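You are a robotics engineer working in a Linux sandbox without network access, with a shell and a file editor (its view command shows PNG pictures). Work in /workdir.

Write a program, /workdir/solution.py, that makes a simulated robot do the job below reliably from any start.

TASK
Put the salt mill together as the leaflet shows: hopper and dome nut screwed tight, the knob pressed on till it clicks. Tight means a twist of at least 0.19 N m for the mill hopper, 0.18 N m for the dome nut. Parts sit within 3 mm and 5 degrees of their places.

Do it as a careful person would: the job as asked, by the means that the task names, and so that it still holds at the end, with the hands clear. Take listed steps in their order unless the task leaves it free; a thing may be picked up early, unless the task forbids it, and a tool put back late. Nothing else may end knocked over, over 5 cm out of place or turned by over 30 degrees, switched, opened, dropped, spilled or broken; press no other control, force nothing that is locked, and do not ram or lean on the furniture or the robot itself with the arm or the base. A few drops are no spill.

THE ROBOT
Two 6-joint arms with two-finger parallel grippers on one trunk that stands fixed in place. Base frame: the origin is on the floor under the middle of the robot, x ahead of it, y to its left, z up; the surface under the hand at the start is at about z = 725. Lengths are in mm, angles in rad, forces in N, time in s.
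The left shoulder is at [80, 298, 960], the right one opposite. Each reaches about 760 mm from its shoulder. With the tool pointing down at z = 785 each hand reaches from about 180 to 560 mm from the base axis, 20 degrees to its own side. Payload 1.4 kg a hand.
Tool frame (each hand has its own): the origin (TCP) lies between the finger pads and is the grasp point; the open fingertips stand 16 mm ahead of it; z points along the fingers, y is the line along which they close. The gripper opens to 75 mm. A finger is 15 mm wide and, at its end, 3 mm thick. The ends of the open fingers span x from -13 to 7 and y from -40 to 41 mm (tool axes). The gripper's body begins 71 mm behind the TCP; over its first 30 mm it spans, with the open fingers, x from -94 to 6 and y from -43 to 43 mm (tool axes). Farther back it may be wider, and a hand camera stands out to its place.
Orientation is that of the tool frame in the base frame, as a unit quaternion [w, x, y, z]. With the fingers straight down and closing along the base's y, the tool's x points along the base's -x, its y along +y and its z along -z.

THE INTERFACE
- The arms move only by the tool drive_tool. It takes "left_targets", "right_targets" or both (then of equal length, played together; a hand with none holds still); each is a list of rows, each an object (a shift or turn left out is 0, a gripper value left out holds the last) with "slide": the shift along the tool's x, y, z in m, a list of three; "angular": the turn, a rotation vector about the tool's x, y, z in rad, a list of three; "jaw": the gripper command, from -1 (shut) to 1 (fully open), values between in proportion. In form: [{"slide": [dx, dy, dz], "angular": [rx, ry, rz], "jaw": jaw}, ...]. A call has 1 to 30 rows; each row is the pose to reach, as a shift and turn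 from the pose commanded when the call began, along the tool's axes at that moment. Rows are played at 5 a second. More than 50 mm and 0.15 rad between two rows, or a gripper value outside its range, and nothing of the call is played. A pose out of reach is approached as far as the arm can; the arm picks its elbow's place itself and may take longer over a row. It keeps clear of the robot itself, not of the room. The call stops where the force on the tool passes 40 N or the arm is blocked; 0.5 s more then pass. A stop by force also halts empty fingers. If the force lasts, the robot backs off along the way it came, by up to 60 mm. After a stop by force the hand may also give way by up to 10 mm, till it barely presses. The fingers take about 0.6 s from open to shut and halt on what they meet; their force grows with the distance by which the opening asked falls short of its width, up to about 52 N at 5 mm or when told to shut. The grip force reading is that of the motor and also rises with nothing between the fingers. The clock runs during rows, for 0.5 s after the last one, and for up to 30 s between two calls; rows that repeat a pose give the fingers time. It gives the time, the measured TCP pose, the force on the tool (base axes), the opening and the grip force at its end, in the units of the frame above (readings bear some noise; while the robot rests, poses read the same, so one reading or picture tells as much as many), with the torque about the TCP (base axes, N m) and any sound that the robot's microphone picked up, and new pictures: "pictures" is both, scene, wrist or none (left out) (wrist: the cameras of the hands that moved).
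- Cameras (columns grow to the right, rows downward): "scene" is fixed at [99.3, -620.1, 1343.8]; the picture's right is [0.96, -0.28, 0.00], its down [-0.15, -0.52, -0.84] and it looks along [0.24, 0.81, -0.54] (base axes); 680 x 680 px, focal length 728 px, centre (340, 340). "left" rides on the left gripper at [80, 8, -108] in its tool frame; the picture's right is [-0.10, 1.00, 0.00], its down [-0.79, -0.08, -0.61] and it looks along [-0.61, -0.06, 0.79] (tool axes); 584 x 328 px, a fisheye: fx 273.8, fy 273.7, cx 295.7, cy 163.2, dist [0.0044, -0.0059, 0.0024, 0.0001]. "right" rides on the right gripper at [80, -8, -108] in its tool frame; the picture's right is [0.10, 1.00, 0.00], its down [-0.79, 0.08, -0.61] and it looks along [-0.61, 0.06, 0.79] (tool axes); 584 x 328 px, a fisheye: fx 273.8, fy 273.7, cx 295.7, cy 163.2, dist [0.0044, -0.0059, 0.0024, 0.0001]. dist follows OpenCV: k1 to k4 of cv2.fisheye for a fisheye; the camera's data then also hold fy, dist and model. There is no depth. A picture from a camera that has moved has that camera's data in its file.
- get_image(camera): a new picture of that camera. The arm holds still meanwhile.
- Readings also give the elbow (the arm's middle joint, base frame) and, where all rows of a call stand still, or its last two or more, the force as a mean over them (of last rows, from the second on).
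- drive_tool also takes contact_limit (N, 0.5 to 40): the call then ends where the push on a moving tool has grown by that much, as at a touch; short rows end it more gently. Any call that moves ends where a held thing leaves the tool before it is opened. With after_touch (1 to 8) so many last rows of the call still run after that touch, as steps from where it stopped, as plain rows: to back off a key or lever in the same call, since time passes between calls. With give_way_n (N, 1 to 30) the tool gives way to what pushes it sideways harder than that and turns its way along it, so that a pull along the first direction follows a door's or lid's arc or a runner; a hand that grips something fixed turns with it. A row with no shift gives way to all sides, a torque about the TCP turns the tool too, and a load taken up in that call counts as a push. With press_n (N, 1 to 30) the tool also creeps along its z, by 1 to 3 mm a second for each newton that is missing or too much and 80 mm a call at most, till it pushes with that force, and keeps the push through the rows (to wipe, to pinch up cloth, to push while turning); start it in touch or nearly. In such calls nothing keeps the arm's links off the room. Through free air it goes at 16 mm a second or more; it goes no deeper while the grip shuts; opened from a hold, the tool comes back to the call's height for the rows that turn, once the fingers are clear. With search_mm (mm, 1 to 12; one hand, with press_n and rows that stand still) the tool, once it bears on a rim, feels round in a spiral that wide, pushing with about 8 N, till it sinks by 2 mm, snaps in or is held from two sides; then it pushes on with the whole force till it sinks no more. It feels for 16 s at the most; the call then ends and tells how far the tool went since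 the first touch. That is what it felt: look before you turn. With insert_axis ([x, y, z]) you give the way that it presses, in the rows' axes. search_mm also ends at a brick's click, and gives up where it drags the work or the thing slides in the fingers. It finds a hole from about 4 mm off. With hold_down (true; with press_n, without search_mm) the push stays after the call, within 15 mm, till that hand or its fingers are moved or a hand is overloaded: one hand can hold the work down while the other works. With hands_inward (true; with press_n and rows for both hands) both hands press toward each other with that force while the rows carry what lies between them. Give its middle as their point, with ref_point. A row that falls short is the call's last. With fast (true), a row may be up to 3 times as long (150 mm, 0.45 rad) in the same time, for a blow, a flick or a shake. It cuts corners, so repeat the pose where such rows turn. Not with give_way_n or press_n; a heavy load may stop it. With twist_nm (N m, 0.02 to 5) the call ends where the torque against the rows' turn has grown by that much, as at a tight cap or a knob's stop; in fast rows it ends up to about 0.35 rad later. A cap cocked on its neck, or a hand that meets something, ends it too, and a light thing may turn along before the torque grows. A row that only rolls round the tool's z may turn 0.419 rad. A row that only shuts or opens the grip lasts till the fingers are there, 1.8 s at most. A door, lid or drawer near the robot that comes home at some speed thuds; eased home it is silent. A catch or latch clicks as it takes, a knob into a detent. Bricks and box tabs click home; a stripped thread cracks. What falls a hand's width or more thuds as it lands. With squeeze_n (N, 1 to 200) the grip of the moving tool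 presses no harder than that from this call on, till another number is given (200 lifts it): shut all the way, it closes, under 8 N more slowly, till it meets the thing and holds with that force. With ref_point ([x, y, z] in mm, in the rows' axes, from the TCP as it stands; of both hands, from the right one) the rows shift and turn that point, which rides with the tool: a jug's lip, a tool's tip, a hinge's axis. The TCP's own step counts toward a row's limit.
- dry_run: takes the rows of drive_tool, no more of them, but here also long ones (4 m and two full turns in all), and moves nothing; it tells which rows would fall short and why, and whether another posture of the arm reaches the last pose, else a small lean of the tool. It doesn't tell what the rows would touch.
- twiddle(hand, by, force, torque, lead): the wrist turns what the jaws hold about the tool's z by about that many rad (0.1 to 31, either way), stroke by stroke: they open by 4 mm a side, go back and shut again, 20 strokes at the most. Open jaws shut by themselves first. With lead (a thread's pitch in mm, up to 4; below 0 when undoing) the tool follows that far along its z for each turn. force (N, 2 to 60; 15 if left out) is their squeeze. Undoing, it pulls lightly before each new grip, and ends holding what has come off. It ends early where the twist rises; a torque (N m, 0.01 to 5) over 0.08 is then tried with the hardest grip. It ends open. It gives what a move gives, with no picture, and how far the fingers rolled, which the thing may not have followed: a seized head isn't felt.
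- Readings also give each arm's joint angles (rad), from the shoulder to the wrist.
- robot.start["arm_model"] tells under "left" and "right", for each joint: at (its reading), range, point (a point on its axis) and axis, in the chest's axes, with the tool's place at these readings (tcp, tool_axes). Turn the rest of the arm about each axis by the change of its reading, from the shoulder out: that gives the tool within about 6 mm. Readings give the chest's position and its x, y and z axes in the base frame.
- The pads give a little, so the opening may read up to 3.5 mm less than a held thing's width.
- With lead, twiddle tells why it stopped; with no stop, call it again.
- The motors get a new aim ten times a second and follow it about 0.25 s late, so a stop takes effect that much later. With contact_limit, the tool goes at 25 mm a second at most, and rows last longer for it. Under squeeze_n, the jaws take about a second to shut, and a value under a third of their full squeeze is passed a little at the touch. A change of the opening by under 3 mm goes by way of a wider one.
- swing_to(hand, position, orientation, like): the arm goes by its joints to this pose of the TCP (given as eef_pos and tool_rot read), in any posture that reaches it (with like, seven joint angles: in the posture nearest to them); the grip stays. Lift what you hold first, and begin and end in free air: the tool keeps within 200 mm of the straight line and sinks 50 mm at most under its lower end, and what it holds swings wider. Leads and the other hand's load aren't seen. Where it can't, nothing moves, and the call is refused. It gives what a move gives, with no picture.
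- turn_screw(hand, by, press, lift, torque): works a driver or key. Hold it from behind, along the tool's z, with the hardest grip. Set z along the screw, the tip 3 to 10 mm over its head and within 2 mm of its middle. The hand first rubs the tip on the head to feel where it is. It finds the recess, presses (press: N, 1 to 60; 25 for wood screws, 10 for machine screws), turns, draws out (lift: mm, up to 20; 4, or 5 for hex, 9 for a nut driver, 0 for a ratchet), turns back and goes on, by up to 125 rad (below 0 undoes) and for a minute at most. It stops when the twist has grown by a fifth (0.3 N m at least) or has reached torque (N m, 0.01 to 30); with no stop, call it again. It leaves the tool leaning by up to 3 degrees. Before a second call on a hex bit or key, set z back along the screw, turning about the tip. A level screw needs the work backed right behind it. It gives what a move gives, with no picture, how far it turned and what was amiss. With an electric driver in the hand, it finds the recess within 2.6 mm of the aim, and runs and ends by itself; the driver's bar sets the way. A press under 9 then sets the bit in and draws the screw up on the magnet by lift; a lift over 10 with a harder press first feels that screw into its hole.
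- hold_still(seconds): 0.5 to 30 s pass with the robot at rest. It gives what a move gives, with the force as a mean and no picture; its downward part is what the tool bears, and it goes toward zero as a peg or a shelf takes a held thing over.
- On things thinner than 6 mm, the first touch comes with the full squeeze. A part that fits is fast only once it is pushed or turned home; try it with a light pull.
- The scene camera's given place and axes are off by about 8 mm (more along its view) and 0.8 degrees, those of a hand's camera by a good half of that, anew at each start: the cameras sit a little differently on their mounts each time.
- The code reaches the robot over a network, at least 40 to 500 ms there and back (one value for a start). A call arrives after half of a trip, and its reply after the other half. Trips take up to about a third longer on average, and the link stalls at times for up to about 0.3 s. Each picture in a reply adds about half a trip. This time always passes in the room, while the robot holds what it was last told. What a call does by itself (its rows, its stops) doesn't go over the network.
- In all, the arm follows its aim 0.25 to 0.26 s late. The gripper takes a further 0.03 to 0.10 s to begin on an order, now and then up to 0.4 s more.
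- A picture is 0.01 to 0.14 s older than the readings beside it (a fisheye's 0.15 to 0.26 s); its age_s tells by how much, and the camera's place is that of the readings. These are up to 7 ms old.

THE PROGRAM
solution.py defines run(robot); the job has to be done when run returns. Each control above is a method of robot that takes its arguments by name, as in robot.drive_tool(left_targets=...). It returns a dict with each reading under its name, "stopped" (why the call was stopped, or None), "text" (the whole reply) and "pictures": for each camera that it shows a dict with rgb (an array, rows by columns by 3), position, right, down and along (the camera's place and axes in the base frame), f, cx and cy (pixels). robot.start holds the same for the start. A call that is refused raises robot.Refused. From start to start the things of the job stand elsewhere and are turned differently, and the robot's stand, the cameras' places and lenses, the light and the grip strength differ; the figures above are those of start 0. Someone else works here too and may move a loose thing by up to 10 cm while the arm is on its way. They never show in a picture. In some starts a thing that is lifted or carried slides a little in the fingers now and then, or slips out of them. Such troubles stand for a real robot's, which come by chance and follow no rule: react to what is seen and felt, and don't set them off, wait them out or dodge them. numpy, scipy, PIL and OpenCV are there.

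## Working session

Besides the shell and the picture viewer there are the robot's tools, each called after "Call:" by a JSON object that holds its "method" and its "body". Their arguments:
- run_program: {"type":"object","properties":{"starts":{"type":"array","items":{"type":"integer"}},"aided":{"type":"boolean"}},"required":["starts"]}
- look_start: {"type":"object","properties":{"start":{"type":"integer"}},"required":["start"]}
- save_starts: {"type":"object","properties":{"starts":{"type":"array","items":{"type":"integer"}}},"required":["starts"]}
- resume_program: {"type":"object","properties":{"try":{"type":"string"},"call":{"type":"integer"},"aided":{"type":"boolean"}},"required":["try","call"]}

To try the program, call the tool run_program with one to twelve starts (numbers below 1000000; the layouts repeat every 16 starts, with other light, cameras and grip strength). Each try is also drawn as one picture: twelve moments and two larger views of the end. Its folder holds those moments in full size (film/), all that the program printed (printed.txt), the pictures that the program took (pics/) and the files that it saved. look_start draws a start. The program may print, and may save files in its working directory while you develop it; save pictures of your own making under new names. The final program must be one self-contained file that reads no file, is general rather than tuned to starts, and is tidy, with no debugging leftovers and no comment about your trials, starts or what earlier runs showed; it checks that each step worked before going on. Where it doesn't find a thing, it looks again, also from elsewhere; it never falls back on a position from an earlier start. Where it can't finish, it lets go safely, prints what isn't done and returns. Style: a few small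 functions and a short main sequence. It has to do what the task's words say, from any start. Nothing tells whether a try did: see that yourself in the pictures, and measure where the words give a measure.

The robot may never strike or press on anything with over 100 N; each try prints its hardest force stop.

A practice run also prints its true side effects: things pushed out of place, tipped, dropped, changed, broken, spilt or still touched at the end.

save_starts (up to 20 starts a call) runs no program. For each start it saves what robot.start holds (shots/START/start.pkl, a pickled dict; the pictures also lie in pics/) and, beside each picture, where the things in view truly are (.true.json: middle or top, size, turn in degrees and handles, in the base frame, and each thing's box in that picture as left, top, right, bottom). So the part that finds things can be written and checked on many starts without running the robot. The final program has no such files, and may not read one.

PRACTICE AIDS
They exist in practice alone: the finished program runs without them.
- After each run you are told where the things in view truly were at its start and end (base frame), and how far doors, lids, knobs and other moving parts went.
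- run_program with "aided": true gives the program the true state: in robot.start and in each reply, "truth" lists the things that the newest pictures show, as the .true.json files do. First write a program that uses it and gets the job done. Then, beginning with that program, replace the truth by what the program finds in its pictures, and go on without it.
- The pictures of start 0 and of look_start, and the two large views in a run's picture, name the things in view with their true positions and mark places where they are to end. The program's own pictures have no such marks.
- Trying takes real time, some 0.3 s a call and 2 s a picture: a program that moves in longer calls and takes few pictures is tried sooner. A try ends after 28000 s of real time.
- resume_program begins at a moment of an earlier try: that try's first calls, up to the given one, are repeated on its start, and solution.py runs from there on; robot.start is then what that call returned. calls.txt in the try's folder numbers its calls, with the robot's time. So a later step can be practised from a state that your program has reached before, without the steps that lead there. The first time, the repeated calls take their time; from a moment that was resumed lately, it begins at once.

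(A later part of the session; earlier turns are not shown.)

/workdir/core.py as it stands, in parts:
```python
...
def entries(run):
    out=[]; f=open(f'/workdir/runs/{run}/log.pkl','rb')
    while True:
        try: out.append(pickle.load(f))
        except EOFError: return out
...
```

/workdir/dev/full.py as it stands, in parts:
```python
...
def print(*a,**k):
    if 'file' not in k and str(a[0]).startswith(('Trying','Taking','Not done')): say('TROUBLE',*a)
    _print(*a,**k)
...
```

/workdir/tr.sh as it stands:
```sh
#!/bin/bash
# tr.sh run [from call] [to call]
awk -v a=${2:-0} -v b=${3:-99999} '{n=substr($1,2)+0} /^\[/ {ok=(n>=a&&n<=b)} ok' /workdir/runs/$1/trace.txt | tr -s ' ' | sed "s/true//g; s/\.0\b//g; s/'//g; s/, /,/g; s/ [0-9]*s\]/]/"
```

```bash
cd /workdir && for s in 28 29 30 31; do echo == $s; ./tr.sh 023_start$s 51 | grep -E "rear|grip|STOP|ble|enter" | cut -c1-170; done
```

```text
== 28
[58] grip hopper 1 q0.69 d [0.5 0.7 1. ] r [ 0.2 -0.1 -0. ] at [362. -60.3 724. ] -0 sup [47] ([372,-59] y-168 t0 z725)
[73] grip knob 1 q0.73 d [ 0.7 -0.8 -0.6] r [ 0.2 -0.3 -0. ] at [383.4 53.8 723.9] 0 sup [62] ([390,60] y-29 t1 z725)
[87] grip drawer 1 q0.58 d [0.3 0.6 1.5] r [ 0.1 -0.3 0. ] at [427.6 197.1 725.2] 36 sup [50] ([426,194] y-53 t0 z725)
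[91] grip drawer 1 q0.64 d [ 0. -0.1 0.6] r [ 0.1 -0.5 0.4] at [438.2 -2.4 748.2] -1 sup [37] ([436,2] y-90 t0 z748)
[94] rear [drawer] 0 [-48.9,-1,14] ([453,5] y-91 t0 z737)
[95] rear [drawer] 0 [-47.7,-0.6,14.2] ([454,5] y-91 t2 z737)
[96] rear [drawer] 0 [-47.8,-0.1,14.4] ([454,5] y-92 t4 z737)
[99] grip drawer 1 q0.63 d [ 0.8 -0.2 -0.3] r [-0. -0.2 0. ] at [441.4 1.3 740.2] -1 sup [22] ([439,6] y-91 t1 z739)
[105] rear [drawer] 1 [-51.5,-1.5,12.9] ([449,10] y-96 t1 z737)
[106] rear [drawer] 1 [-44.4,-2.7,12.9] ([456,8] y-96 t1 z737)
[107] rear [drawer] 1 [-45.5,-0.3,13] ([454,6] y-93 t4 z737)
[110] grip drawer 1 q0.63 d [-0.3 0. 0.3] r [-0.1 -0.2 -0. ] at [441.8 0.2 742.8] -2 sup [39] ([440,5] y-91 t1 z742)
[113] rear [drawer] -1 [-51.3,1,13] ([448,2] y-85 t1 z737)
[114] rear [drawer] -1 [-46.4,0.1,13] ([453,2] y-86 t1 z737)
[115] rear [drawer] -1 [-42.4,-1.8,13] ([457,5] y-91 t3 z737)
[118] grip drawer 1 q0.64 d [ 0.3 -0. -0.1] r [ 0. -0.2 0. ] at [440.5 4.8 740.8] -1 sup [37] ([438,9] y-90 t1 z739)
[121] rear [drawer] 0 [-49.3,-1.1,12.8] ([451,5] y-91 t1 z737)
[122] rear [drawer] 0 [-46.1,-1.4,13] ([454,5] y-91 t1 z737)
[123] rear [drawer] 0 [-46,-1,12.8] ([454,6] y-93 t4 z737)
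[126] grip drawer 1 q0.64 d [-0.1 0. 0.1] r [ 0. -0.1 0. ] at [441.8 2.7 742.1] -1 sup [37] ([440,7] y-91 t1 z741)
[132] rear [drawer] 1 [-51.1,-2.1,13.3] ([451,10] y-96 t1 z737)
[133] rear [drawer] 1 [-44.9,-3,13.1] ([456,8] y-96 t1 z737)
[134] rear [drawer] 1 [-46.2,-1.1,12.9] ([454,6] y-93 t4 z737)
[137] grip drawer 1 q0.61 d [-0.1 0. 0.1] r [ 0. -0.1 -0. ] at [441.8 2. 743.2] -1 sup [34] ([439,7] y-91 t1 z741)
[141] rear [drawer] -1 [-51.8,0.9,13.2] ([448,3] y-86 t0 z737)
[142] rear [drawer] -1 [-42.2,-1.2,13.2] ([457,1] y-86 t1 z737)
[143] rear [drawer] -1 [-39.2,-2.2,13.2] ([460,5] y-91 t2 z737)
[144] TROUBLE Trying to put the drawer in: the drawer does not enter its bay
[186] grip drawer 1 q0.63 d [ 0.5 -0.1 1.4] r [-0.2 -0.6 0.5] at [399.5 163.5 725.3] -0 sup [2] ([395,166] y-90 t0 z725)
[190] grip drawer 1 q0.65 d [0.1 0. 0.3] r [-0. -0.3 -0.1] at [439.4 -0.8 749.1] -1 sup [40] ([437,3] y-90 t1 z748)
[195] rear [drawer] 0 [-48.8,-1.3,13.8] ([453,4] y-90 t1 z737)
[196] rear [drawer] 0 [-46.9,-1.3,14.1] ([454,4] y-91 t2 z737)
[197] rear [drawer] 0 [-47.1,-1,14.1] ([454,4] y-92 t4 z737)
[200] grip drawer 1 q0.61 d [ 0.3 -0.1 -0.1] r [-0. -0.2 -0. ] at [442.9 -0.1 742.6] -1 sup [36] ([441,5] y-90 t1 z741)
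[204] rear [drawer] 1 [-50.3,-3.4,13.2] ([449,6] y-96 t1 z737)
[205] rear [drawer] 1 [-45.2,-4.9,12.8] ([454,6] y-97 t1 z737)
[206] rear [drawer] 1 [-44.7,-2.3,12.5] ([455,4] y-93 t4 z737)
[209] grip drawer 1 q0.61 d [ 0.1 -0. 0.1] r [-0.1 -0.2 -0. ] at [440.9 2.9 742.3] -2 sup [36] ([439,8] y-91 t1 z741)
[216] rear [drawer] -1 [-51.5,1.2,13.3] ([450,4] y-86 t0 z737)
[217] rear [drawer] -1 [-41.8,-0.1,13.6] ([459,2] y-86 t1 z737)
[218] rear [drawer] -1 [-37.3,-2,13.4] ([464,5] y-91 t3 z737)
[219] rear [drawer] -1 [-16.4,-1,13.7] ([484,5] y-91 t1 z737)
== 29
[61] grip lid 1 q0.51 d [ 0.2 1.5 -1.6] r [ 0. -0.5 0. ] at [314.7 54.9 723.1] -0 sup [43] ([321,46] y102 t0 z725)
[75] grip drawer 1 q0.63 d [-0.5 1. -0. ] r [-0.2 0.5 0. ] at [272.2 139.8 724.5] -177 sup [20] ([292,133] y92 t0 z725)
[88] grip drawer 1 q0.49 d [-0.6 1.2 -0.3] r [ 0.8 0.1 -0. ] at [291.8 95.1 724.4] 120 sup [3] ([306,76] y28 t0 z725)
[93] grip drawer 1 q0.47 d [-0.6 0.2 0.8] r [ 0. -0.5 -0.5] at [344.8 65.5 751.2] 1 sup [15] ([339,56] y-90 t1 z751)
[96] rear [drawer] 0 [-49.3,1.7,13.3] ([350,56] y-90 t1 z737)
[97] rear [drawer] 0 [-45.9,2.2,12.8] ([353,56] y-89 t2 z737)
[98] rear [drawer] 0 [-45.4,1.7,12.7] ([354,55] y-87 t4 z737)
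[101] grip drawer 1 q0.53 d [ 0.5 0. -0.4] r [-0. -0.1 -0. ] at [342.7 62.6 741.5] 1 sup [14] ([337,54] y-90 t2 z741)
[111] rear [drawer] 1 [-52.2,-0.7,12.7] ([348,58] y-95 t2 z737)
[112] rear [drawer] 1 [-47.7,-1.1,12.1] ([352,57] y-94 t2 z737)
[113] rear [drawer] 1 [-43.3,2.2,12.2] ([357,56] y-89 t4 z737)
[116] grip drawer 1 q0.51 d [ 0.1 0. -0.1] r [ 0.2 0.1 -0. ] at [341.6 61.5 739.3] 1 sup [10] ([336,52] y-90 t2 z738)
[122] rear [drawer] -1 [-50.9,3,11.4] ([349,54] y-85 t1 z737)
[123] rear [drawer] -1 [-45.6,2.8,11.4] ([354,53] y-84 t1 z737)
[124] rear [drawer] -1 [-30.7,-0.7,11.4] ([369,54] y-89 t1 z737)
[125] rear [drawer] -1 [-16.2,-0.3,11.8] ([383,54] y-89 t1 z737)
== 30
[60] grip knob 1 q0.66 d [ 3.1 -1. -1.7] r [ 0.3 -0.8 0. ] at [427.9 59.4 722.4] 0 sup [49] ([433,51] y76 t0 z725)
[76] grip drawer 1 q0.51 d [ 1.1 -2.1 1.7] r [-0.4 -0.4 -0. ] at [412.3 152.9 724.3] -77 sup [57] ([420,156] y-168 t0 z725)
[80] grip drawer 1 q0.56 d [-0.3 -0.3 0.7] r [-0.2 -0.5 0.2] at [439.4 62.7 747.4] 1 sup [27] ([436,52] y-90 t1 z747)
[82] rear [drawer] 0 [-48.6,-1.4,13.3] ([448,53] y-90 t1 z737)
[83] rear [drawer] 0 [-46.4,-1.2,13] ([450,54] y-91 t2 z737)
[84] rear [drawer] 0 [-42.5,-1.8,12.9] ([454,53] y-92 t3 z737)
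[87] grip drawer 1 q0.56 d [ 0.3 -0. -0.2] r [-0.1 -0.1 -0. ] at [434.9 65.1 742.9] 1 sup [26] ([432,54] y-90 t2 z742)
[91] rear [drawer] 1 [-51.3,-2.3,12.4] ([448,58] y-96 t0 z737)
[92] rear [drawer] 1 [-45.5,-2.9,12.4] ([454,57] y-96 t1 z737)
[93] rear [drawer] 1 [-45.4,-0.7,11.5] ([454,54] y-92 t3 z737)
[96] grip drawer 1 q0.45 d [ 1.2 -0.2 -0.6] r [ 0.1 -1.2 0. ] at [439.4 64.8 742.2] 1 sup [21] ([434,54] y-91 t1 z742)
[99] rear [drawer] -1 [-51.2,0.8,12] ([449,52] y-84 t1 z737)
[100] rear [drawer] -1 [-45.4,0.3,11.9] ([454,52] y-86 t2 z737)
[101] rear [drawer] -1 [-41.1,-1.9,11.8] ([459,55] y-91 t4 z737)
[104] grip drawer 1 q0.45 d [ 0.3 0. -0. ] r [-0. -0.2 -0.1] at [440. 66.1 741.8] 1 sup [25] ([435,56] y-91 t2 z741)
[108] rear [drawer] 0 [-50.1,0.1,12.2] ([449,56] y-90 t2 z737)
[109] rear [drawer] 0 [-45.3,-1.6,12.1] ([454,55] y-91 t2 z737)
[110] rear [drawer] 0 [-45.3,-0.8,11.6] ([454,56] y-92 t4 z737)
[113] grip drawer 1 q0.46 d [0.1 0. 0. ] r [ 0. -0.2 0.1] at [440.4 69.8 742.5] 1 sup [29] ([436,59] y-91 t2 z742)
[119] rear [drawer] 1 [-51.5,-1.8,12.5] ([448,59] y-96 t1 z737)
[120] rear [drawer] 1 [-44.8,-3.1,12.3] ([455,58] y-96 t2 z737)
[121] rear [drawer] 1 [-45.4,-0.7,11.4] ([454,55] y-93 t4 z737)
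[124] grip drawer 1 q0.50 d [0. 0. 0.3] r [-0. -0.4 -0. ] at [441.5 66.9 741.9] 1 sup [24] ([437,56] y-90 t2 z741)
[133] rear [drawer] -1 [-51.9,1.5,12.5] ([448,52] y-85 t1 z737)
[134] rear [drawer] -1 [-49.7,1.7,12.3] ([450,52] y-86 t3 z737)
[135] rear [drawer] -1 [-44.1,-1.2,12.1] ([456,55] y-91 t4 z737)
[136] TROUBLE Trying to put the drawer in: the drawer does not enter its bay
[177] grip drawer 1 q0.52 d [0.7 0.8 1. ] r [ 0.4 -0.4 -0.3] at [445.7 236.2 724.7] 29 sup [35] ([448,219] y-61 t0 z725)
[181] grip drawer 1 q0.53 d [-0.1 -0.2 0.5] r [-0. -0.4 0.6] at [440.8 65.3 749.1] 2 sup [23] ([437,55] y-90 t1 z748)
[185] rear [drawer] 0 [-50,-0.4,13.8] ([451,55] y-90 t1 z737)
[186] rear [drawer] 0 [-46.1,-2,13.6] ([454,54] y-91 t1 z737)
[187] rear [drawer] 0 [-46.4,-0.8,13.5] ([454,54] y-92 t4 z737)
[190] grip drawer 1 q0.52 d [0.1 0. 0. ] r [-0.1 -0.1 -0.2] at [440.5 66.2 742.2] 1 sup [14] ([437,55] y-90 t1 z740)
[194] rear [drawer] 1 [-51.1,-2.3,13.3] ([449,59] y-96 t1 z737)
[195] rear [drawer] 1 [-47.3,-2.4,13.1] ([453,58] y-96 t2 z737)
[196] rear [drawer] 1 [-32.5,1,12.6] ([468,57] y-91 t2 z737)
[197] rear [drawer] 1 [-17,-0.8,13.2] ([483,55] y-91 t2 z737)
== 31
[57] grip crank 1 q0.61 d [ 0.4 1.2 -0.9] r [ 4.1 -1.4 1.1] at [341.4 -31.7 725. ] 147 sup [33] ([318,-6] y146 t0 z725)
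[71] grip drawer 1 q0.64 d [ 0.4 1.2 -0.2] r [-0.1 0.7 0.4] at [312.2 123.4 724.4] -0 sup [32] ([300,129] y-89 t0 z725)
[85] grip drawer 1 q0.56 d [ 0.9 -0.3 1. ] r [-0.4 -0. 0.8] at [310.9 82.9 723.7] -61 sup [75] ([305,102] y-149 t0 z725)
[89] grip drawer 1 q0.54 d [0.3 0.1 0.1] r [ 0.1 -1.5 -0. ] at [348.3 -2.7 747.8] -1 sup [28] ([338,5] y-90 t0 z749)
[98] rear [drawer] 0 [-48.7,-0.7,13.7] ([350,4] y-91 t2 z737)
[99] rear [drawer] 0 [-46.8,-0.7,13.8] ([352,5] y-92 t2 z737)
[100] rear [drawer] 0 [-44.6,-1.1,13.5] ([354,5] y-93 t4 z737)
[103] grip drawer 1 q0.52 d [ 0.1 -0. 0.3] r [-0.2 -0.4 -0.2] at [346.9 -1.5 745.4] -2 sup [33] ([337,6] y-91 t2 z745)
[106] rear [drawer] 1 [-50.5,-2.2,13.4] ([345,6] y-96 t2 z737)
[107] rear [drawer] 1 [-45.5,-3.2,13.5] ([349,6] y-96 t2 z737)
[108] rear [drawer] 1 [-40.4,1.6,13.1] ([354,6] y-93 t3 z737)
[111] grip drawer 1 q0.51 d [ 0.6 -0.1 0. ] r [-0.1 -0.7 -0.2] at [343.4 -2.2 745.1] -2 sup [29] ([333,5] y-91 t2 z745)
[113] rear [drawer] -1 [-52.6,2.8,9.6] ([337,2] y-85 t2 z733)
[114] rear [drawer] -1 [-49.4,3.3,6.5] ([339,3] y-85 t3 z730)
[115] rear [drawer] -1 [-47.1,-6.6,5.2] ([341,-2] y-91 t5 z729)
[118] grip drawer 1 q0.52 d [ 0. -0. 0.] r [ 0.2 -0. 0.1] at [336.7 -2.1 744.2] -1 sup [25] ([327,6] y-90 t2 z744)
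[124] rear [drawer] 0 [-49.7,-0,11.2] ([333,6] y-91 t2 z734)
[125] rear [drawer] 0 [-41.5,-0.1,10] ([340,6] y-91 t2 z733)
[126] rear [drawer] 0 [-40.8,0.4,7.6] ([341,6] y-92 t4 z730)
[129] grip drawer 1 q0.50 d [ 0.1 -0. -0. ] r [-0.2 -0.1 -0.2] at [332.3 -0.7 746.6] -2 sup [31] ([322,7] y-91 t2 z747)
[133] rear [drawer] 1 [-52.6,-0.1,9.9] ([328,9] y-96 t3 z733)
[134] rear [drawer] 1 [-41.9,-1.2,9.8] ([339,9] y-96 t2 z733)
[135] rear [drawer] 1 [-39.1,10.1,5.4] ([341,15] y-91 t4 z728)
[138] grip drawer 1 q0.56 d [-0.1 0. -0. ] r [ 0.1 0. -0. ] at [329.4 -3.2 748.3] -2 sup [31] ([319,4] y-91 t2 z748)
[141] rear [drawer] -1 [-53.2,2.5,8.2] ([327,-1] y-84 t1 z732)
[142] rear [drawer] -1 [-42,2.4,9.9] ([338,-1] y-85 t2 z733)
[143] rear [drawer] -1 [-29.7,-13.1,14.1] ([350,-11] y-90 t3 z737)
[144] rear [drawer] -1 [-26.1,-6.8,13.2] ([353,-4] y-91 t4 z737)
[145] TROUBLE Trying to put the drawer in: the drawer does not enter its bay
[191] grip drawer 1 q0.48 d [-0.3 0.8 1.3] r [-0.5 0.1 -0.2] at [378.7 140.1 724.3] -30 sup [19] ([367,155] y-118 t0 z725)
[195] grip drawer 1 q0.50 d [-0.5 0. 0.9] r [-0. -0.6 -0.1] at [346. -2.7 747.9] -2 sup [26] ([337,5] y-90 t0 z748)
[199] rear [drawer] 0 [-48.4,-0.5,13.1] ([351,2] y-88 t1 z737)
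[200] rear [drawer] 0 [-45.4,-1.3,13.1] ([353,2] y-89 t1 z737)
[201] rear [drawer] 0 [-44.7,-0.8,13] ([353,3] y-90 t3 z737)
[204] grip drawer 1 q0.47 d [ 2.1 -0.2 -1.2] r [-0.4 -1.6 -0.2] at [348. -7. 746.4] -1 sup [19] ([337,1] y-89 t0 z748)
[208] rear [drawer] 1 [-51,-3,13.3] ([349,5] y-94 t1 z737)
[209] rear [drawer] 1 [-47.1,-3.8,13.7] ([353,5] y-95 t2 z737)
[210] rear [drawer] 1 [-46.1,-0.9,13.5] ([354,4] y-92 t4 z737)
[213] grip drawer 1 q0.50 d [ 0.2 -0. 0.1] r [ 0.1 -0.4 0.1] at [348.6 -5.3 745.6] -1 sup [23] ([338,2] y-89 t2 z746)
[217] rear [drawer] -1 [-51,0.5,13] ([346,-2] y-84 t1 z737)
[218] rear [drawer] -1 [-45.1,0.2,13.1] ([351,-2] y-85 t2 z737)
[219] rear [drawer] -1 [-43,-8.7,13.2] ([353,-5] y-90 t4 z737)
[222] grip drawer 1 q0.48 d [0. 0. 0.] r [ 0.2 -0.1 0.1] at [345.4 -4.3 746.5] -1 sup [21] ([335,3] y-89 t2 z746)
[225] rear [drawer] 0 [-49.8,-0.5,12.7] ([344,2] y-89 t1 z737)
[226] rear [drawer] 0 [-45.8,-0.8,12.9] ([348,1] y-89 t2 z737)
[227] rear [drawer] 0 [-39.4,-1.1,12.9] ([353,2] y-90 t3 z737)
[230] grip drawer 1 q0.48 d [ 0.2 0. -0.1] r [-0. -0.1 -0.1] at [343.7 -4.9 746.4] -1 sup [26] ([333,3] y-89 t2 z747)
[235] rear [drawer] 1 [-50.9,-2.4,12.5] ([341,3] y-93 t2 z737)
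[236] rear [drawer] 1 [-46.2,-2.8,12.8] ([345,3] y-94 t2 z737)
[237] rear [drawer] 1 [-38.1,1.2,12.9] ([353,3] y-90 t3 z737)
[238] rear [drawer] 1 [-37.6,1.3,13.3] ([353,4] y-91 t5 z737)
[241] grip drawer 1 q0.51 d [ 0.2 -0. -0.3] r [-0.1 0.1 -0.2] at [341.9 -7.7 749.1] -0 sup [26] ([332,0] y-89 t1 z750)
[246] rear [drawer] -1 [-51.4,1.1,11.3] ([343,-7] y-82 t1 z737)
[247] rear [drawer] -1 [-49.5,0.9,11.6] ([345,-6] y-83 t2 z737)
[248] rear [drawer] -1 [-42.3,-7.8,11.6] ([352,-10] y-88 t3 z737)
[249] TROUBLE Trying to put the drawer in: the drawer does not enter its bay
[290] grip drawer 1 q0.53 d [ 0.5 -0.2 1. ] r [-0.4 -0. 0.2] at [286.6 97.2 723.8] -60 sup [75] ([280,116] y-149 t0 z725)
[294] grip drawer 1 q0.51 d [-1.7 0.2 1.8] r [-0.2 -0.5 -0.3] at [344.4 -2.4 749.3] -2 sup [32] ([336,5] y-91 t0 z748)
[304] rear [drawer] 0 [-48.8,-1,14.7] ([353,4] y-90 t1 z737)
[305] rear [drawer] 0 [-47.5,-0.8,14.7] ([354,4] y-91 t1 z737)
[306] rear [drawer] 0 [-47.2,-0.8,14.3] ([354,5] y-92 t3 z737)
[309] grip drawer 1 q0.53 d [ 0.5 -0.1 0.1] r [-0. -0.8 -0. ] at [350.9 -3.3 748.9] -2 sup [32] ([342,4] y-90 t0 z748)
[312] rear [drawer] 1 [-49.7,-4,15] ([352,5] y-96 t0 z737)
[313] rear [drawer] 1 [-48,-4,15.1] ([353,6] y-96 t2 z737)
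[314] rear [drawer] 1 [-46.1,-1.8,14.3] ([355,5] y-93 t3 z737)
[317] grip drawer 1 q0.47 d [ 2. -0.2 -1.2] r [-0.3 -1.7 -0.4] at [350.4 -4.4 746.4] -3 sup [29] ([340,4] y-91 t0 z747)
[320] rear [drawer] -1 [-51.2,0.3,14.3] ([352,0] y-84 t1 z737)
[321] rear [drawer] -1 [-48.4,0.5,14.3] ([355,0] y-85 t3 z737)
[322] rear [drawer] -1 [-44.4,-0.8,14.4] ([359,4] y-90 t5 z737)
[325] grip drawer 1 q0.49 d [ 0.3 -0. -0.2] r [-0. -0. -0.1] at [351.5 -3.3 746.2] -1 sup [23] ([342,4] y-90 t2 z746)
[335] rear [drawer] 0 [-49.5,-0.7,13.4] ([351,3] y-90 t1 z737)
[336] rear [drawer] 0 [-47.4,-0.8,13.7] ([353,4] y-90 t3 z737)
[337] rear [drawer] 0 [-45.5,-0.8,13.6] ([354,4] y-92 t4 z737)
[340] grip drawer 1 q0.50 d [ 0.2 -0.1 0. ] r [ 0.2 -0.4 0.2] at [351.3 -3.8 748.7] -1 sup [29] ([341,4] y-90 t1 z749)
[345] rear [drawer] 1 [-51.2,-3,13.6] ([348,5] y-95 t2 z737)
[346] rear [drawer] 1 [-47.3,-2.4,13.4] ([351,6] y-96 t2 z737)
[347] rear [drawer] 1 [-44.5,0.6,13.2] ([354,5] y-92 t4 z737)
[350] grip drawer 1 q0.47 d [ 0.4 -0. 0. ] r [-0.1 -0.5 -0.2] at [349.3 -6.5 748.7] -2 sup [28] ([339,2] y-90 t1 z749)
[354] rear [drawer] -1 [-50.8,0.2,13.8] ([349,1] y-85 t1 z737)
[355] rear [drawer] -1 [-44.5,0,13.7] ([355,1] y-86 t2 z737)
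[356] rear [drawer] -1 [-40.5,-1.2,14] ([359,5] y-91 t4 z737)
[357] TROUBLE Trying to put the drawer in: the drawer does not enter its bay
[399] grip drawer 1 q0.60 d [-0.4 0.6 0.6] r [0.4 0. 0.1] at [448.9 148.2 724.8] 30 sup [25] ([439,153] y-59 t0 z725)
[403] grip drawer 1 q0.59 d [ 0. -0. 0.8] r [-0.3 -0.6 0. ] at [346.7 -7.9 751.1] -2 sup [33] ([338,0] y-91 t1 z750)
[405] rear [drawer] 0 [-49.4,-1.4,15] ([352,2] y-90 t0 z737)
[406] rear [drawer] 0 [-47.2,-1.8,14.8] ([354,3] y-91 t1 z737)
[407] rear [drawer] 0 [-46.5,-1.8,13.2] ([355,4] y-93 t2 z737)
[410] grip drawer 1 q0.57 d [ 0.8 -0.3 0.6] r [-0.4 -1.7 -0.2] at [350.8 -6.2 748.3] -2 sup [35] ([342,2] y-91 t1 z746)
[413] rear [drawer] 1 [-50.8,-3.5,14.8] ([350,5] y-96 t1 z736)
[414] rear [drawer] 1 [-49.1,-3.9,14.3] ([352,5] y-96 t1 z737)
[415] rear [drawer] 1 [-45.2,-0.8,13.3] ([355,4] y-92 t2 z737)
[418] grip drawer 1 q0.52 d [ 2.2 -0.4 -0.6] r [-0.2 -2.6 -0.3] at [350.5 -4.9 746.3] -1 sup [30] ([340,3] y-90 t1 z746)
[422] rear [drawer] -1 [-50.7,0.6,14.3] ([352,-1] y-84 t1 z737)
[423] rear [drawer] -1 [-48.4,1.2,14.2] ([354,1] y-85 t3 z737)
[424] rear [drawer] -1 [-43.7,-0.8,14.3] ([359,4] y-90 t5 z737)
[427] grip drawer 1 q0.50 d [ 0.3 -0.1 -0.2] r [-0.2 -0. -0.2] at [350.8 -4.7 747.6] -1 sup [25] ([342,3] y-90 t2 z748)
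[431] rear [drawer] 0 [-48.5,-0.9,14] ([354,3] y-90 t1 z737)
[432] rear [drawer] 0 [-47.5,-0.7,14.5] ([354,4] y-91 t3 z737)
[433] rear [drawer] 0 [-46.6,-0.5,13.9] ([355,4] y-92 t4 z737)
[436] grip drawer 1 q0.52 d [ 0.5 0. -0.1] r [-0.2 -0.5 -0.4] at [351.6 -6.6 750.1] -2 sup [29] ([341,1] y-91 t1 z750)
[441] rear [drawer] 1 [-51.1,-2.6,13.5] ([350,6] y-95 t1 z737)
[442] rear [drawer] 1 [-47.6,-2.8,13.6] ([353,6] y-96 t2 z737)
[443] rear [drawer] 1 [-45.1,0.1,13.7] ([355,6] y-93 t4 z737)
[446] grip drawer 1 q0.49 d [ 0.1 -0.1 0.4] r [ 0. -0.6 -0.1] at [351.3 -6.4 751.9] -2 sup [29] ([341,2] y-90 t1 z752)
[453] rear [drawer] -1 [-50.3,-0.3,14] ([350,-1] y-85 t1 z737)
[454] rear [drawer] -1 [-47.3,-0.4,14] ([353,0] y-86 t2 z737)
[455] rear [drawer] -1 [-43.9,-1.1,14.1] ([357,4] y-90 t4 z737)
[456] TROUBLE Trying to put the drawer in: the drawer does not enter its bay
```

```bash
cd /workdir && cat core.py | head -80; cat > t.py <<'EOF'
from core import *
import glob,re
for d in sorted(glob.glob('runs/023_*')):
    calls={e['n']:e for e in entries(d[5:]) if e['kind']=='call'}
    truth={}
    out=[]
    lines=[l for l in open(d+'/trace.txt') if ' rear ' in l]
    ns={int(l[1:].split()[0]):l for l in lines}
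    for n in sorted(calls):
        for t in calls[n]['reply'].get('truth') or []: truth[t['name']]=t
        if n in ns and ns[n].split("] ")[2].startswith('0'):
            b,w=truth['salt mill base'],truth['mill drawer']
            dy=w['yaw']-b['yaw']
            out.append('%d:(%d,%.1f,t%d)'%(n,w['centre'][0]-b['centre'][0]+51.4-0,w['centre'][1]-b['centre'][1]+51*np.sin(np.radians(w['yaw']+90)),w['tilt']))
    print(d[5:],b['centre'],b['yaw'],' '.join(out))
print(b,w)
EOF
./py t.py
```

```text
from util import *
import time,sys,glob
exec(''.join(open(f).read() for f in sorted(glob.glob('/workdir/src/[a-y]_*.py'))))
np.set_printoptions(precision=2,suppress=True,linewidth=200)
def draw(v,pts_list,z,box=None,col=(0,255,0),gamma=1.0):
    u0,v0,u1,v1=box or (0,0,584,328)
    im=cv2.warpAffine(v.rgb,np.array([[z,0,-z*u0],[0,z,-z*v0]],float),(int(z*(u1-u0)),int(z*(v1-v0))),flags=cv2.INTER_CUBIC)
    if gamma!=1: im=(255*(im/255)**gamma).astype(np.uint8)
    for P in pts_list:
        for p in (v.pixels(np.asarray(P,float))-[u0,v0])*z: cv2.circle(im,tuple(int(round(x*16)) for x in p),10,col,-1,cv2.LINE_AA,4)
    return im
def side_view(v,c,w,z0,z1,s=5,gamma=0.8):
    "rectify onto the vertical plane through c that faces the camera; grid in mm"
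    d=unit(np.r_[c[:2]-v.pose[:2,3],0]); r=np.cross(d,UP)
    a,b=np.meshgrid(np.arange(-w*s,w*s)/s,z1-np.arange((z1-z0)*s)/s)
    P=np.r_[c[:2],0]+a[...,None]*r+b[...,None]*UP; uv=v.pixels(P).astype(np.float32)
    return (255*(cv2.remap(v.rgb,uv[...,0],uv[...,1],cv2.INTER_CUBIC)/255)**gamma).astype(np.uint8)
def top_view(v,c,w,s=5,yaw=0,gamma=0.8):
    a,b=np.meshgrid(np.arange(-w*s,w*s)/s,np.arange(-w*s,w*s)/s)
    P=apply(upright(c,yaw),np.stack([-b,-a,0*a],-1)); uv=v.pixels(P).astype(np.float32)
    return (255*(cv2.remap(v.rgb,uv[...,0],uv[...,1],cv2.INTER_CUBIC)/255)**gamma).astype(np.uint8)
def plane_view(v,o,ea,eb,a0,a1,b0,b1,s,gamma=0.8,tick=10,lines=False):
    a,b=np.meshgrid(a0+np.arange(int((a1-a0)*s))/s,b1-np.arange(int((b1-b0)*s))/s)
    uv=v.pixels(np.asarray(o,float)+a[...,None]*np.asarray(ea)+b[...,None]*np.asarray(eb)).astype(np.float32)
    im=(255*(cv2.remap(v.rgb,uv[...,0],uv[...,1],cv2.INTER_CUBIC)/255)**gamma).astype(np.uint8)
    A=range(int(np.ceil(a0/tick))*tick,int(a1)+1,tick); B=range(int(np.ceil(b0/tick))*tick,int(b1)+1,tick)
    for x in A:
        for y in B: cv2.circle(im,(int(round((x-a0)*s)),int(round((b1-y)*s))),1,(0,255,0),-1)
        if x%(2*tick)==0: cv2.putText(im,str(x),(int((x-a0)*s)-8,12),0,0.38,(0,0,255))
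    for y in B:
        if y%(2*tick)==0: cv2.putText(im,str(y),(2,int((b1-y)*s)+4),0,0.38,(0,0,255))
    return im
NAMES={'base':'salt mill base','drawer':'mill drawer','burr ring':'burr ring','spindle':'mill spindle','spindle rest':'spindle rest','hopper':'mill hopper','lid':'hopper lid','collar':'thrust collar','crank':'mill crank','dome nut':'dome nut','knob':'crank knob'}
def true_poses(T):
    out={}
    for n,k in NAMES.items():
        if k not in T: continue
        t=T[k]; yaw=np.radians(t['yaw']+(90 if n in('base','drawer') else 0))
        out[n]=upright([*t['centre'][:2],t['foot_top_z'][0]],yaw)@frame({'drawer':(12.5,0,0),'crank':(-32.5,0,0)}.get(n,(0,0,0)))
    return out
def crop(v,shape,pose,others=(),n=200,gamma=0.8):
    P,px,_=outline([(shape,pose)],v,list(others))
    if not len(P): return np.zeros((n,n,3),np.uint8)
    c=(px.max(0)+px.min(0))/2; r=(px.max(0)-px.min(0)).max()/2*1.2+4
    return cv2.resize(draw(v,[P],n/2/r,(c[0]-r,c[1]-r,c[0]+r,c[1]+r),gamma=gamma),(n,n))
def log(run): return pickle.load(open(f'/workdir/runs/{run}/log.pkl','rb'))
def all_truth(D,upto=None):
    T={}
    for r in [D['start']]+[c[2] for c in D['calls'][:upto]]:
        for t in r.get('truth') or []: T[t['name']]=t
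    return T
def views_of(D,tags):
    return [View(n['side'],D['calls'][n['call']-1][2]['pictures'][n['side']],n['opening'],n.get('lag',-np.sign(n['aim']-n['q'])*BACKLASH),np.eye(4)) for n in D['notes'] if n['tag'] in tags]
def entries(run):
    out=[]; f=open(f'/workdir/runs/{run}/log.pkl','rb')
    while True:
        try: out.append(pickle.load(f))
        except EOFError: return out
def fat(d):
    v=View.__new__(View); v.__dict__.update(d); v.tones=cv2.GaussianBlur(np.sqrt(v.rgb.astype(np.float32)+10),(0,0),0.6); v.free=v.free_of_hand(); return v
def show_fit(e,k=0,z=1.2,box=None,gamma=0.7,only=None):
    v=fat(e['views'][k]); th=[(SHAPES[n],e['motion']@p) for n,p in e['poses'].items()]
    oth=[(SHAPES[n],p) for n,p in e['all'].items() if n not in e['poses']]
    P,px,_=outline(th,v,oth)
    if box=='auto' and len(P):
        c=(px.max(0)+px.min(0))/2; r=(px.max(0)-px.min(0)).max()/2*1.25+6; z0=z; z=z0/2/r
        return cv2.resize(draw(v,[P],z,(c[0]-r,c[1]-r,c[0]+r,c[1]+r),gamma=gamma),(z0,z0))
    if box=='auto': return np.zeros((z,z,3),np.uint8)
    return draw(v,[P],z,box,gamma=gamma)
def fits(run,tag=None): return [e for e in entries(run) if e['kind']=='fit' and tag in(None,e['tag'])]
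def pics_of(run):
    "views rebuilt from a run's pictures"
    E=[e for e in entries(run) if e['kind']=='call']; out=[]; op={'left':75,'right':75}
    files=[f for f in sorted(glob.glob(f'/workdir/runs/{run}/pics/*.json')) if 'true' not in f and '/000_' not in f]
    for e in E:
        for s in op: op[s]=e['reply'].get(s+'_grip_width',op[s])
        if e['name']=='get_image':
            f=files[len(out)]; p=json.load(open(f)); p=p.get('camera',p) if isinstance(p.get('camera'),dict) else p; p['rgb']=np.ascontiguousarray(cv2.imread(f[:-4]+'png')[...,::-1])
            out.append((e['n'],e['kw']['camera'],p,op[e['kw']['camera']]))
    return out
023_start28 [550.0, 5.0, 766.0] -90.0 94:(-45,-0.9,t0) 95:(-44,-0.9,t2) 96:(-44,-1.8,t4) 121:(-47,-0.9,t1) 122:(-44,-0.9,t1) 123:(-44,-1.7,t4) 195:(-45,-1.0,t1) 196:(-44,-1.9,t2) 197:(-44,-2.8,t4)
023_start29 [450.0, 55.0, 766.0] -90.0 96:(-48,1.0,t1) 97:(-45,1.9,t2) 98:(-44,2.7,t4)
023_start30 [550.0, 55.0, 766.0] -90.0 82:(-50,-2.0,t1) 83:(-48,-1.9,t2) 84:(-44,-3.8,t3) 108:(-49,1.0,t2) 109:(-44,-0.9,t2) 110:(-44,-0.8,t4) 185:(-47,0.0,t1) 186:(-44,-1.9,t1) 187:(-44,-2.8,t4)
023_start31 [451.0, 5.0, 766.0] -90.0 98:(-48,-1.9,t2) 99:(-46,-1.8,t2) 100:(-44,-2.7,t4) 124:(-65,0.1,t2) 125:(-58,0.1,t2) 126:(-57,-0.8,t4) 199:(-47,-1.2,t1) 200:(-45,-2.1,t1) 201:(-45,-2.0,t3) 225:(-54,-2.1,t1) 226:(-50,-3.1,t2) 227:(-45,-3.0,t3) 304:(-45,-1.0,t1) 305:(-44,-1.9,t1) 306:(-44,-1.8,t3) 335:(-47,-2.0,t1) 336:(-45,-1.0,t3) 337:(-44,-2.8,t4) 405:(-47,-3.0,t0) 406:(-45,-2.9,t1) 407:(-44,-3.7,t2) 431:(-45,-2.0,t1) 432:(-45,-1.9,t3) 433:(-44,-2.8,t4)
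023_start32 [451.0, 55.0, 766.0] -90.0 81:(-49,-1.1,t1) 82:(-48,-2.0,t2) 83:(-45,-2.9,t3) 108:(-47,-1.1,t0) 109:(-45,-1.0,t2) 110:(-44,-1.8,t3) 183:(-49,-2.1,t0) 184:(-47,-2.0,t2) 185:(-44,-4.8,t3) 219:(-45,-1.0,t1) 220:(-44,-2.0,t2) 221:(-44,-2.8,t2) 290:(-49,-1.1,t0) 291:(-45,-2.1,t1) 292:(-44,-3.9,t3) 318:(-50,-1.2,t1) 319:(-46,-3.1,t1) 320:(-45,-2.9,t3)
023_start33 [550.0, -45.0, 766.0] -90.0 98:(-45,0.1,t1) 99:(-43,-0.9,t2) 100:(-29,0.1,t2) 101:(-18,-0.9,t2)
023_start34 [600.0, 5.0, 766.0] -90.0 81:(-47,-0.9,t1) 82:(-44,-1.9,t1) 83:(-44,-1.8,t4) 105:(-46,-1.0,t1) 106:(-44,-0.9,t2) 107:(-44,-1.8,t4) 177:(-48,-0.1,t1) 178:(-45,-1.1,t1) 179:(-45,-1.9,t4) 217:(-48,-0.9,t1) 218:(-45,-0.9,t1) 219:(-43,-2.7,t3) 286:(-50,0.0,t0) 287:(-44,-1.9,t1) 288:(-44,-2.8,t4)
023_start36 [500.0, 155.0, 766.0] -90.0 105:(-45,-2.0,t0) 106:(-44,-1.9,t1) 107:(-44,-1.8,t1) 126:(-47,-1.9,t2) 127:(-44,-1.9,t2) 128:(-44,-2.8,t5)
023_start37 [500.0, 5.0, 766.0] -90.0 116:(-46,1.1,t1) 117:(-41,-0.8,t1) 118:(-31,-0.8,t1) 119:(-17,-0.8,t1)
023_start39 [501.0, 55.0, 766.0] -90.0 84:(-45,-2.0,t1) 85:(-44,-2.9,t1) 86:(-44,-1.8,t1) 113:(-51,-0.9,t0) 114:(-49,-0.8,t2) 115:(-44,-2.7,t3) 192:(-47,-3.0,t1) 193:(-46,-3.9,t1) 194:(-44,-3.8,t1) 215:(-49,0.9,t0) 216:(-47,0.1,t1) 217:(-44,-1.8,t3) 288:(-47,-2.9,t1) 289:(-44,-3.9,t1) 290:(-43,-2.8,t1) 320:(-49,-1.1,t0) 321:(-45,-2.9,t1) 322:(-44,-2.8,t2) 390:(-47,-0.9,t1) 391:(-46,-0.9,t1) 392:(-44,-2.7,t1) 418:(-50,-2.9,t0) 419:(-44,-2.0,t1) 420:(-44,-1.9,t3)
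023_start42 [500.0, 105.0, 766.0] -90.0 72:(-50,-1.0,t1) 73:(-47,-0.1,t2) 74:(-35,0.9,t2) 75:(-15,0.9,t2)
023_start43 [450.0, -45.0, 766.0] -90.0 100:(-46,1.0,t2) 101:(-42,0.9,t2) 102:(-30,0.9,t2) 103:(-13,0.9,t1)
{'name': 'salt mill base', 'centre': [450.0, -45.0, 766.0], 'size': [116.0, 116.0, 82.0], 'yaw': -90.0, 'tilt': 0, 'foot_top_z': [725.0, 807.0]} {'name': 'mill drawer', 'centre': [385.0, -45.0, 759.0], 'size': [70.0, 103.0, 42.0], 'yaw': -89.0, 'tilt': 1, 'foot_top_z': [737.0, 782.0]}
```

```bash
cd /workdir && ./tr.sh 023_start31 86 145 | grep -E "measure" | cut -c1-170; grep -n "def insert_drawer" -A32 old/v021/h_steps.py; for s in 32 33 34 36 37 39 42 43; do echo == $s; ./tr.sh 023_start$s 51 | grep -E "rear|STOP|ble|enter" | cut -c1-170 | tail -8; done
```

```text
[89] measure base 1 q0.64 d [ 1.1 -0.5 -1.4] r [-0. -0. -0.4] at [447.4 -5.5 723.6] -2 sup [28] ([450,5] y-90 t0 z725)
[103] measure base 1 q0.47 d [-4.3 -0.1 -1.1] r [0. 0. 0.4] at [443.1 -5.6 723.9] -1 sup [33] ([450,5] y-90 t0 z725)
[111] measure base 1 q0.31 d [-4.4 0. -1. ] r [0. 0. 0.2] at [438.7 -5.6 724. ] -1 sup [29] ([450,5] y-90 t0 z725)
[111] measure base 1 q0.41 d [-5.9 0.4 -0.3] r [0. 0. 0.2] at [437.2 -5.3 724.7] -1 sup [29] ([450,5] y-90 t0 z725)
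[118] measure base 1 q0.44 d [-6.8 0.2 -1.6] r [ 0. 0. -0.8] at [430.4 -5.1 723.4] -2 sup [25] ([450,5] y-90 t0 z725)
[129] measure base 1 q0.55 d [-1.9 -0.1 -0.8] r [-0. 0. 0.1] at [428.4 -5.1 724.2] -2 sup [31] ([450,5] y-90 t0 z725)
[138] measure base 1 q0.41 d [-0. -1.3 -0.5] r [ 0. -0. 1.5] at [428.4 -6.5 724.5] -0 sup [31] ([450,5] y-90 t0 z725)
97:    def insert_drawer(self):
98-        """Slides the drawer half-way in; held askew, it enters with one corner and is then guided by that side."""
99-        corridor = [(CORRIDOR, self.poses["base"])]
100-        self.clear(corridor, ("base", "drawer"))
101-        arm, _ = self.fetch("drawer", [self.poses["base"] @ frame((-100, 0, 10))], 45, corridor)
102-        rear = lambda x, y, z, yaw: self.poses["base"] @ upright((x, y, z), yaw) @ frame((-39, 0, 0)) @ inverse(arm.grip)
103-        reached = lambda: apply(self.on_base(arm.pose @ arm.grip), (39, 0, 0))
104-        for side in (1, -1, 1, -1):
105-            self.travel(arm, rear(-75, 0, 55, 0))
106-            self.sight_in(arm, [arm])
107-            arm.go(rear(-55, -4 * side, 20, -0.14 * side), 8)
108-            arm.settle(rear(-54, -4 * side, 11.3, -0.14 * side), apply(arm.grip, (39, 0, 0)), 1.5, 3, 6, 6)
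109-            arm.dip(reached()[2] - 9)
110-            self.note("rear", ["drawer"], reached())
111-            way = [arm.pose] + [rear(x, y * side, 10, yaw * side) for x, y, yaw in
112-                                ((-43, -4, -0.14), (-42, 4, -0.14), (-34, 3, -0.07), (-25, 0, 0))]
113-            arm.follow([pose for a, b in zip(way, way[1:]) for pose in between(a, b, 2.5)], force=-UP)
114-            self.note("rear", ["drawer"], reached())
115-            if reached()[0] > -37:
116-                arm.go(rear(-2, 0, 10.5, 0), 4)
117-                self.note("rear", ["drawer"], reached())
118-            if reached()[0] > -18:
119-                self.let_go(arm, 45)
120-                self.built["drawer"] = frame((self.on_base(self.poses["drawer"])[0, 3], 0, DRAWER_HOME[2, 3]))
121-                return
122-            arm.go(rear(-70, 0, 13, 0), 5)
123-        raise Trouble("the drawer does not enter its bay")
124-
125-    def drawer_gap(self, arm):
126-        """How far the drawer stands out, by sight."""
127-        views = [self.look(arm)]
128-        self.set_mill(self.poses["base"])
129-        if not self.measure(["base"], views, 2, 0.5, spin=0.02, along=self.built):
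== 32
[327] rear [drawer] 1 [-51,-2.1,12.8] ([351,56] y-94 t1 z737)
[328] rear [drawer] 1 [-45.8,-3.4,12.9] ([355,54] y-95 t1 z737)
[329] rear [drawer] 1 [-46.6,-0.5,12.3] ([354,52] y-91 t3 z737)
[339] rear [drawer] -1 [-51.8,1.2,12.1] ([348,50] y-84 t1 z737)
[340] rear [drawer] -1 [-47.5,0.5,12.3] ([352,49] y-85 t2 z737)
[341] rear [drawer] -1 [-45.6,-1,11.7] ([354,53] y-90 t3 z737)
[342] TROUBLE Trying to put the drawer in: the drawer does not enter its bay
[385] STOPPED stopped in row 9 (left hand): the held thing left the tool; the commanded pose is now the measured one
== 33
[98] rear [drawer] 0 [-49.6,-0.9,14.2] ([453,-44] y-91 t1 z737)
[99] rear [drawer] 0 [-47.2,-1.8,13.6] ([455,-45] y-91 t2 z737)
[100] rear [drawer] 0 [-32.6,-1.5,13.9] ([469,-44] y-91 t2 z737)
[101] rear [drawer] 0 [-22.5,-1.5,11.8] ([480,-45] y-91 t2 z737)
== 34
[288] rear [drawer] 0 [-44.2,-1,13.2] ([504,4] y-92 t4 z737)
[298] rear [drawer] 1 [-51.8,-1.6,12.4] ([498,8] y-96 t1 z737)
[299] rear [drawer] 1 [-42.4,-4.5,12.6] ([507,5] y-96 t1 z737)
[300] rear [drawer] 1 [-44.3,-2.2,12.5] ([504,3] y-93 t4 z737)
[308] rear [drawer] -1 [-51.8,1.2,12.7] ([498,3] y-85 t0 z736)
[309] rear [drawer] -1 [-41.9,-0.4,12.8] ([508,1] y-85 t1 z737)
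[310] rear [drawer] -1 [-38.7,-2.1,12.7] ([512,4] y-90 t3 z737)
[311] rear [drawer] -1 [-14.9,-0.3,14.3] ([535,5] y-90 t1 z738)
== 36
[121] rear [drawer] -1 [-43.6,-1.1,13.7] ([405,154] y-90 t4 z737)
[126] rear [drawer] 0 [-49.2,0,12.7] ([401,154] y-91 t2 z737)
[127] rear [drawer] 0 [-45.8,-1.1,12.7] ([404,154] y-91 t2 z737)
[128] rear [drawer] 0 [-46.6,-0.4,12.5] ([404,154] y-92 t5 z737)
[134] rear [drawer] 1 [-51,-2.1,13.2] ([399,158] y-95 t0 z737)
[135] rear [drawer] 1 [-49.9,-1.6,13.1] ([401,157] y-95 t3 z737)
[136] rear [drawer] 1 [-31.4,1.9,12.9] ([419,156] y-90 t2 z737)
[137] rear [drawer] 1 [-22.2,0.5,13.3] ([429,155] y-90 t3 z737)
== 37
[116] rear [drawer] 0 [-49.5,-0.7,13.8] ([402,7] y-91 t1 z737)
[117] rear [drawer] 0 [-44.4,-1.7,13.5] ([407,6] y-92 t1 z737)
[118] rear [drawer] 0 [-33.6,-1.3,13.6] ([417,6] y-92 t1 z737)
[119] rear [drawer] 0 [-19.4,-0.9,13.7] ([431,6] y-92 t1 z737)
== 39
[420] rear [drawer] 0 [-43.7,-0.9,12.3] ([405,54] y-91 t3 z737)
[425] rear [drawer] 1 [-50.3,-3.1,13.2] ([394,57] y-95 t1 z737)
[426] rear [drawer] 1 [-48.5,-3,13.3] ([395,58] y-96 t2 z737)
[427] rear [drawer] 1 [-40.6,2.8,13.3] ([403,59] y-92 t3 z737)
[433] rear [drawer] -1 [-52,1.4,11.9] ([394,52] y-85 t1 z737)
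[434] rear [drawer] -1 [-44,0.3,11.8] ([402,51] y-85 t1 z737)
[435] rear [drawer] -1 [-42.2,-7.4,11.7] ([404,48] y-90 t3 z737)
[436] TROUBLE Trying to put the drawer in: the drawer does not enter its bay
== 42
[72] rear [drawer] 0 [-50,-0.2,12] ([398,104] y-90 t1 z737)
[73] rear [drawer] 0 [-46.3,-0.1,11.9] ([401,104] y-89 t2 z737)
[74] rear [drawer] 0 [-34.1,1.2,11.7] ([413,105] y-89 t2 z737)
[75] rear [drawer] 0 [-14.2,1.2,12.4] ([433,105] y-89 t2 z737)
== 43
[100] rear [drawer] 0 [-49.1,1.1,13] ([352,-44] y-90 t2 z737)
[101] rear [drawer] 0 [-45.2,1,12.7] ([356,-45] y-89 t2 z737)
[102] rear [drawer] 0 [-32.9,0.7,13] ([368,-45] y-89 t2 z737)
[103] rear [drawer] 0 [-15.8,0.7,13] ([385,-45] y-89 t1 z737)
```

```bash
cd /workdir && cat > t.py <<'EOF'
from core import *
import sys
for e in entries('023_start33'):
    if e['kind']=='call' and e['n']>=97:
        r=e['reply']; T={t['name']:t for t in r.get('truth') or []}
        w=T.get('mill drawer',{}); b=T.get('salt mill base',{})
        s='left' if 'left_targets' in e['kw'] else 'right'
        print(e['n'],e['name'],s,r[s+'_eef_pos'],r[s+'_grip_width'],r[s+'_force'],w.get('centre'),w.get('yaw'),w.get('tilt'),b.get('centre'),b.get('yaw'),r.get('heard'))
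EOF
./py t.py; ls runs/023_start33 runs/023_start33/film
```

```text
97 drive_tool left [452.7, -39.4, 780.2] 55.3 [-1.4, 1.2, -0.5] [453.0, -45.0, 761.0] -91.0 1 [550.0, -45.0, 766.0] -90.0 None
98 drive_tool left [452.0, -38.8, 778.1] 55.3 [-5.2, 3.8, 3.0] [453.0, -44.0, 759.0] -91.0 1 [550.0, -45.0, 766.0] -90.0 None
99 drive_tool left [455.3, -39.1, 778.4] 55.3 [-10.7, 7.3, 2.8] [455.0, -45.0, 760.0] -91.0 2 [550.0, -45.0, 766.0] -90.0 None
100 drive_tool left [469.4, -38.9, 778.4] 55.3 [-11.6, 8.0, 1.4] [469.0, -44.0, 760.0] -91.0 2 [550.0, -45.0, 766.0] -90.0 None
101 drive_tool left [479.8, -39.3, 777.1] 55.3 [-7.2, 3.4, 8.9] [480.0, -45.0, 760.0] -91.0 2 [550.0, -45.0, 766.0] -90.0 None
102 drive_tool left [479.1, -39.4, 775.6] 55.3 [-3.9, 3.1, 2.6] [480.0, -45.0, 760.0] -91.0 2 [550.0, -45.0, 766.0] -90.0 None
103 drive_tool left [476.6, -37.1, 776.2] 71.3 [-0.9, -0.2, 1.4] [477.0, -45.0, 757.0] -91.0 5 [550.0, -45.0, 766.0] -90.0 None
104 drive_tool left [458.2, -24.3, 758.7] 71.6 [4.0, -4.0, -3.2] [474.0, -39.0, 757.0] -97.0 5 [549.0, -44.0, 766.0] -91.0 None
105 hold_still right [299.6, -347.5, 1026.8] 42.7 [1.0, 0.0, -1.3] [474.0, -38.0, 757.0] -97.0 5 [548.0, -44.0, 766.0] -91.0 None
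runs/023_start33:
calls.txt
ck_105.pkl
ck_51.key
ck_51.pkl
film
film.png
log.pkl
pics
printed.txt
solution.py
trace.txt

runs/023_start33/film:
00_0s.png
01_14s.png
02_36s.png
03_57s.png
04_72s.png
05_87s.png
06_110s.png
07_150s.png
08_167s.png
09_192s.png
10_229s.png
11_243s.png
```

```bash
cd /workdir && cat > t.py <<'EOF'
from core import *
import sys
for e in entries('023_start33'):
    if e['kind']=='call' and 101<=e['n']<=104:
        r=e['reply']
        print(e['n'],r['left_joint angles'],r['text'][:300])
        for row in e['kw']['left_targets']: print('   ',np.array(row['slide'])*1000,np.array(row['angular']))
EOF
./py t.py; cat reach.py; python3 reach.py '023_*'
```

```text
101 [0.689, 1.346, 0.0, 0.454, 1.162, 1.77, 0.696] time_s: 237.7
left_eef_pos: [479.8, -39.3, 777.1]
left_tool_rot: [0.132, -0.013, 0.991, 0.02]
left_force: [-7.2, 3.4, 8.9]
left_torque: [-0.09, -0.63, 0.05]
left_grip_width: 55.3
left_grasp_force: 57.3
left_joint angles: [0.689, 1.346, 0.0, 0.454, 1.162, 1.77, 0.696]
left_elbow: [275.6, 122.7, 1020.
    [-2.03 -2.02 -7.11] [ 0.01 -0.01  0.  ]
    [-4.56 -1.52 -5.84] [ 0.   -0.01  0.01]
    [-4.4  -4.66 -5.34] [0.02 0.01 0.  ]
    [-6.96 -4.44 -4.07] [0.02 0.01 0.  ]
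    [-7.06 -2.94 -0.82] [0.02 0.01 0.  ]
    [ 5.38  5.68 12.06] [-0.02  0.06  0.01]
    [23.32 18.17 28.52] [-0.07  0.12  0.03]
    [23.32 18.17 28.52] [-0.07  0.12  0.03]
102 [0.689, 1.361, 0.0, 0.428, 1.178, 1.768, 0.698] time_s: 238.5
left_eef_pos: [479.1, -39.4, 775.6]
left_tool_rot: [0.13, -0.013, 0.991, 0.02]
left_force: [-3.9, 3.1, 2.6]
left_torque: [-0.12, -0.22, 0.0]
left_grip_width: 55.3
left_grasp_force: 57.0
left_joint angles: [0.689, 1.361, 0.0, 0.428, 1.178, 1.768, 0.698]
left_elbow: [274.1, 120.6, 1012.8
    [-14.35 -14.17 -27.71] [ 0.05 -0.07 -0.01]
103 [0.689, 1.372, 0.0, 0.403, 1.208, 1.768, 0.698] time_s: 239.7
left_eef_pos: [476.6, -37.1, 776.2]
left_tool_rot: [0.123, -0.011, 0.992, 0.024]
left_force: [-0.9, -0.2, 1.4]
left_mean force: [-0.95, 0.48, 2.17]
left_torque: [-0.02, -0.05, 0.05]
left_grip_width: 71.3
left_grasp_force: 0.0
left_joint angles: [0.689, 1.372, 0.0, 0.403, 1.208, 1.768, 
    [0. 0. 0.] [0. 0. 0.]
    [0. 0. 0.] [0. 0. 0.]
104 [0.689, 1.374, 0.0, 0.471, 1.23, 1.756, 0.707] time_s: 241.8
left_eef_pos: [458.2, -24.3, 758.7]
left_tool_rot: [0.084, -0.013, 0.995, 0.05]
left_force: [4.0, -4.0, -3.2]
left_torque: [-0.1, 0.04, 0.08]
left_grip_width: 71.6
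left_grasp_force: 1.6
left_joint angles: [0.689, 1.374, 0.0, 0.471, 1.23, 1.756, 0.707]
left_elbow: [271.6, 123.8, 1012.6]
    [15.68 10.63  9.22] [-0.05  0.06  0.01]
    [31.19 21.48 17.06] [-0.1   0.12  0.03]
    [51.27 36.09 24.95] [-0.16  0.19  0.05]
    [38.65 32.31 -1.18] [-0.13  0.16  0.04]
    [37.3  33.37 -9.73] [-0.13  0.16  0.04]
    [ 36.07  34.52 -18.23] [-0.13  0.16  0.04]
    [ 36.07  34.52 -18.23] [-0.13  0.16  0.04]
from core import *
import re
def shorts(pat):
  rows=[]
  for run in sorted(glob.glob('runs/'+pat)):
    run=run.split('/')[1]
    for j in joint_log(run):
        r=j['e']['reply']
        for k in r:
            if 'out of reach' in k:
                m=re.findall(r'row (\d+): ([^;]*); short by ([\d.]+) mm',k+str(r[k]))
                for row,why,s in m:
                    a=j['aims'][int(row)-1]; P=chain(j['side'],a)
                    rows.append((run[-2:],j['n'],j['side'],why[:40],s,P[6][:3,3].round(),tool_angles(P[6]).round(),a.round(2)))
  return rows
if __name__=='__main__':
    rows=shorts(sys.argv[1]); print(len(rows))
    import collections; print(collections.Counter(r[3] for r in rows))
    for r in [r for r in rows if 'body' in r[3]][::2]: print(*r[:3],*r[4:])
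0
Counter()
```

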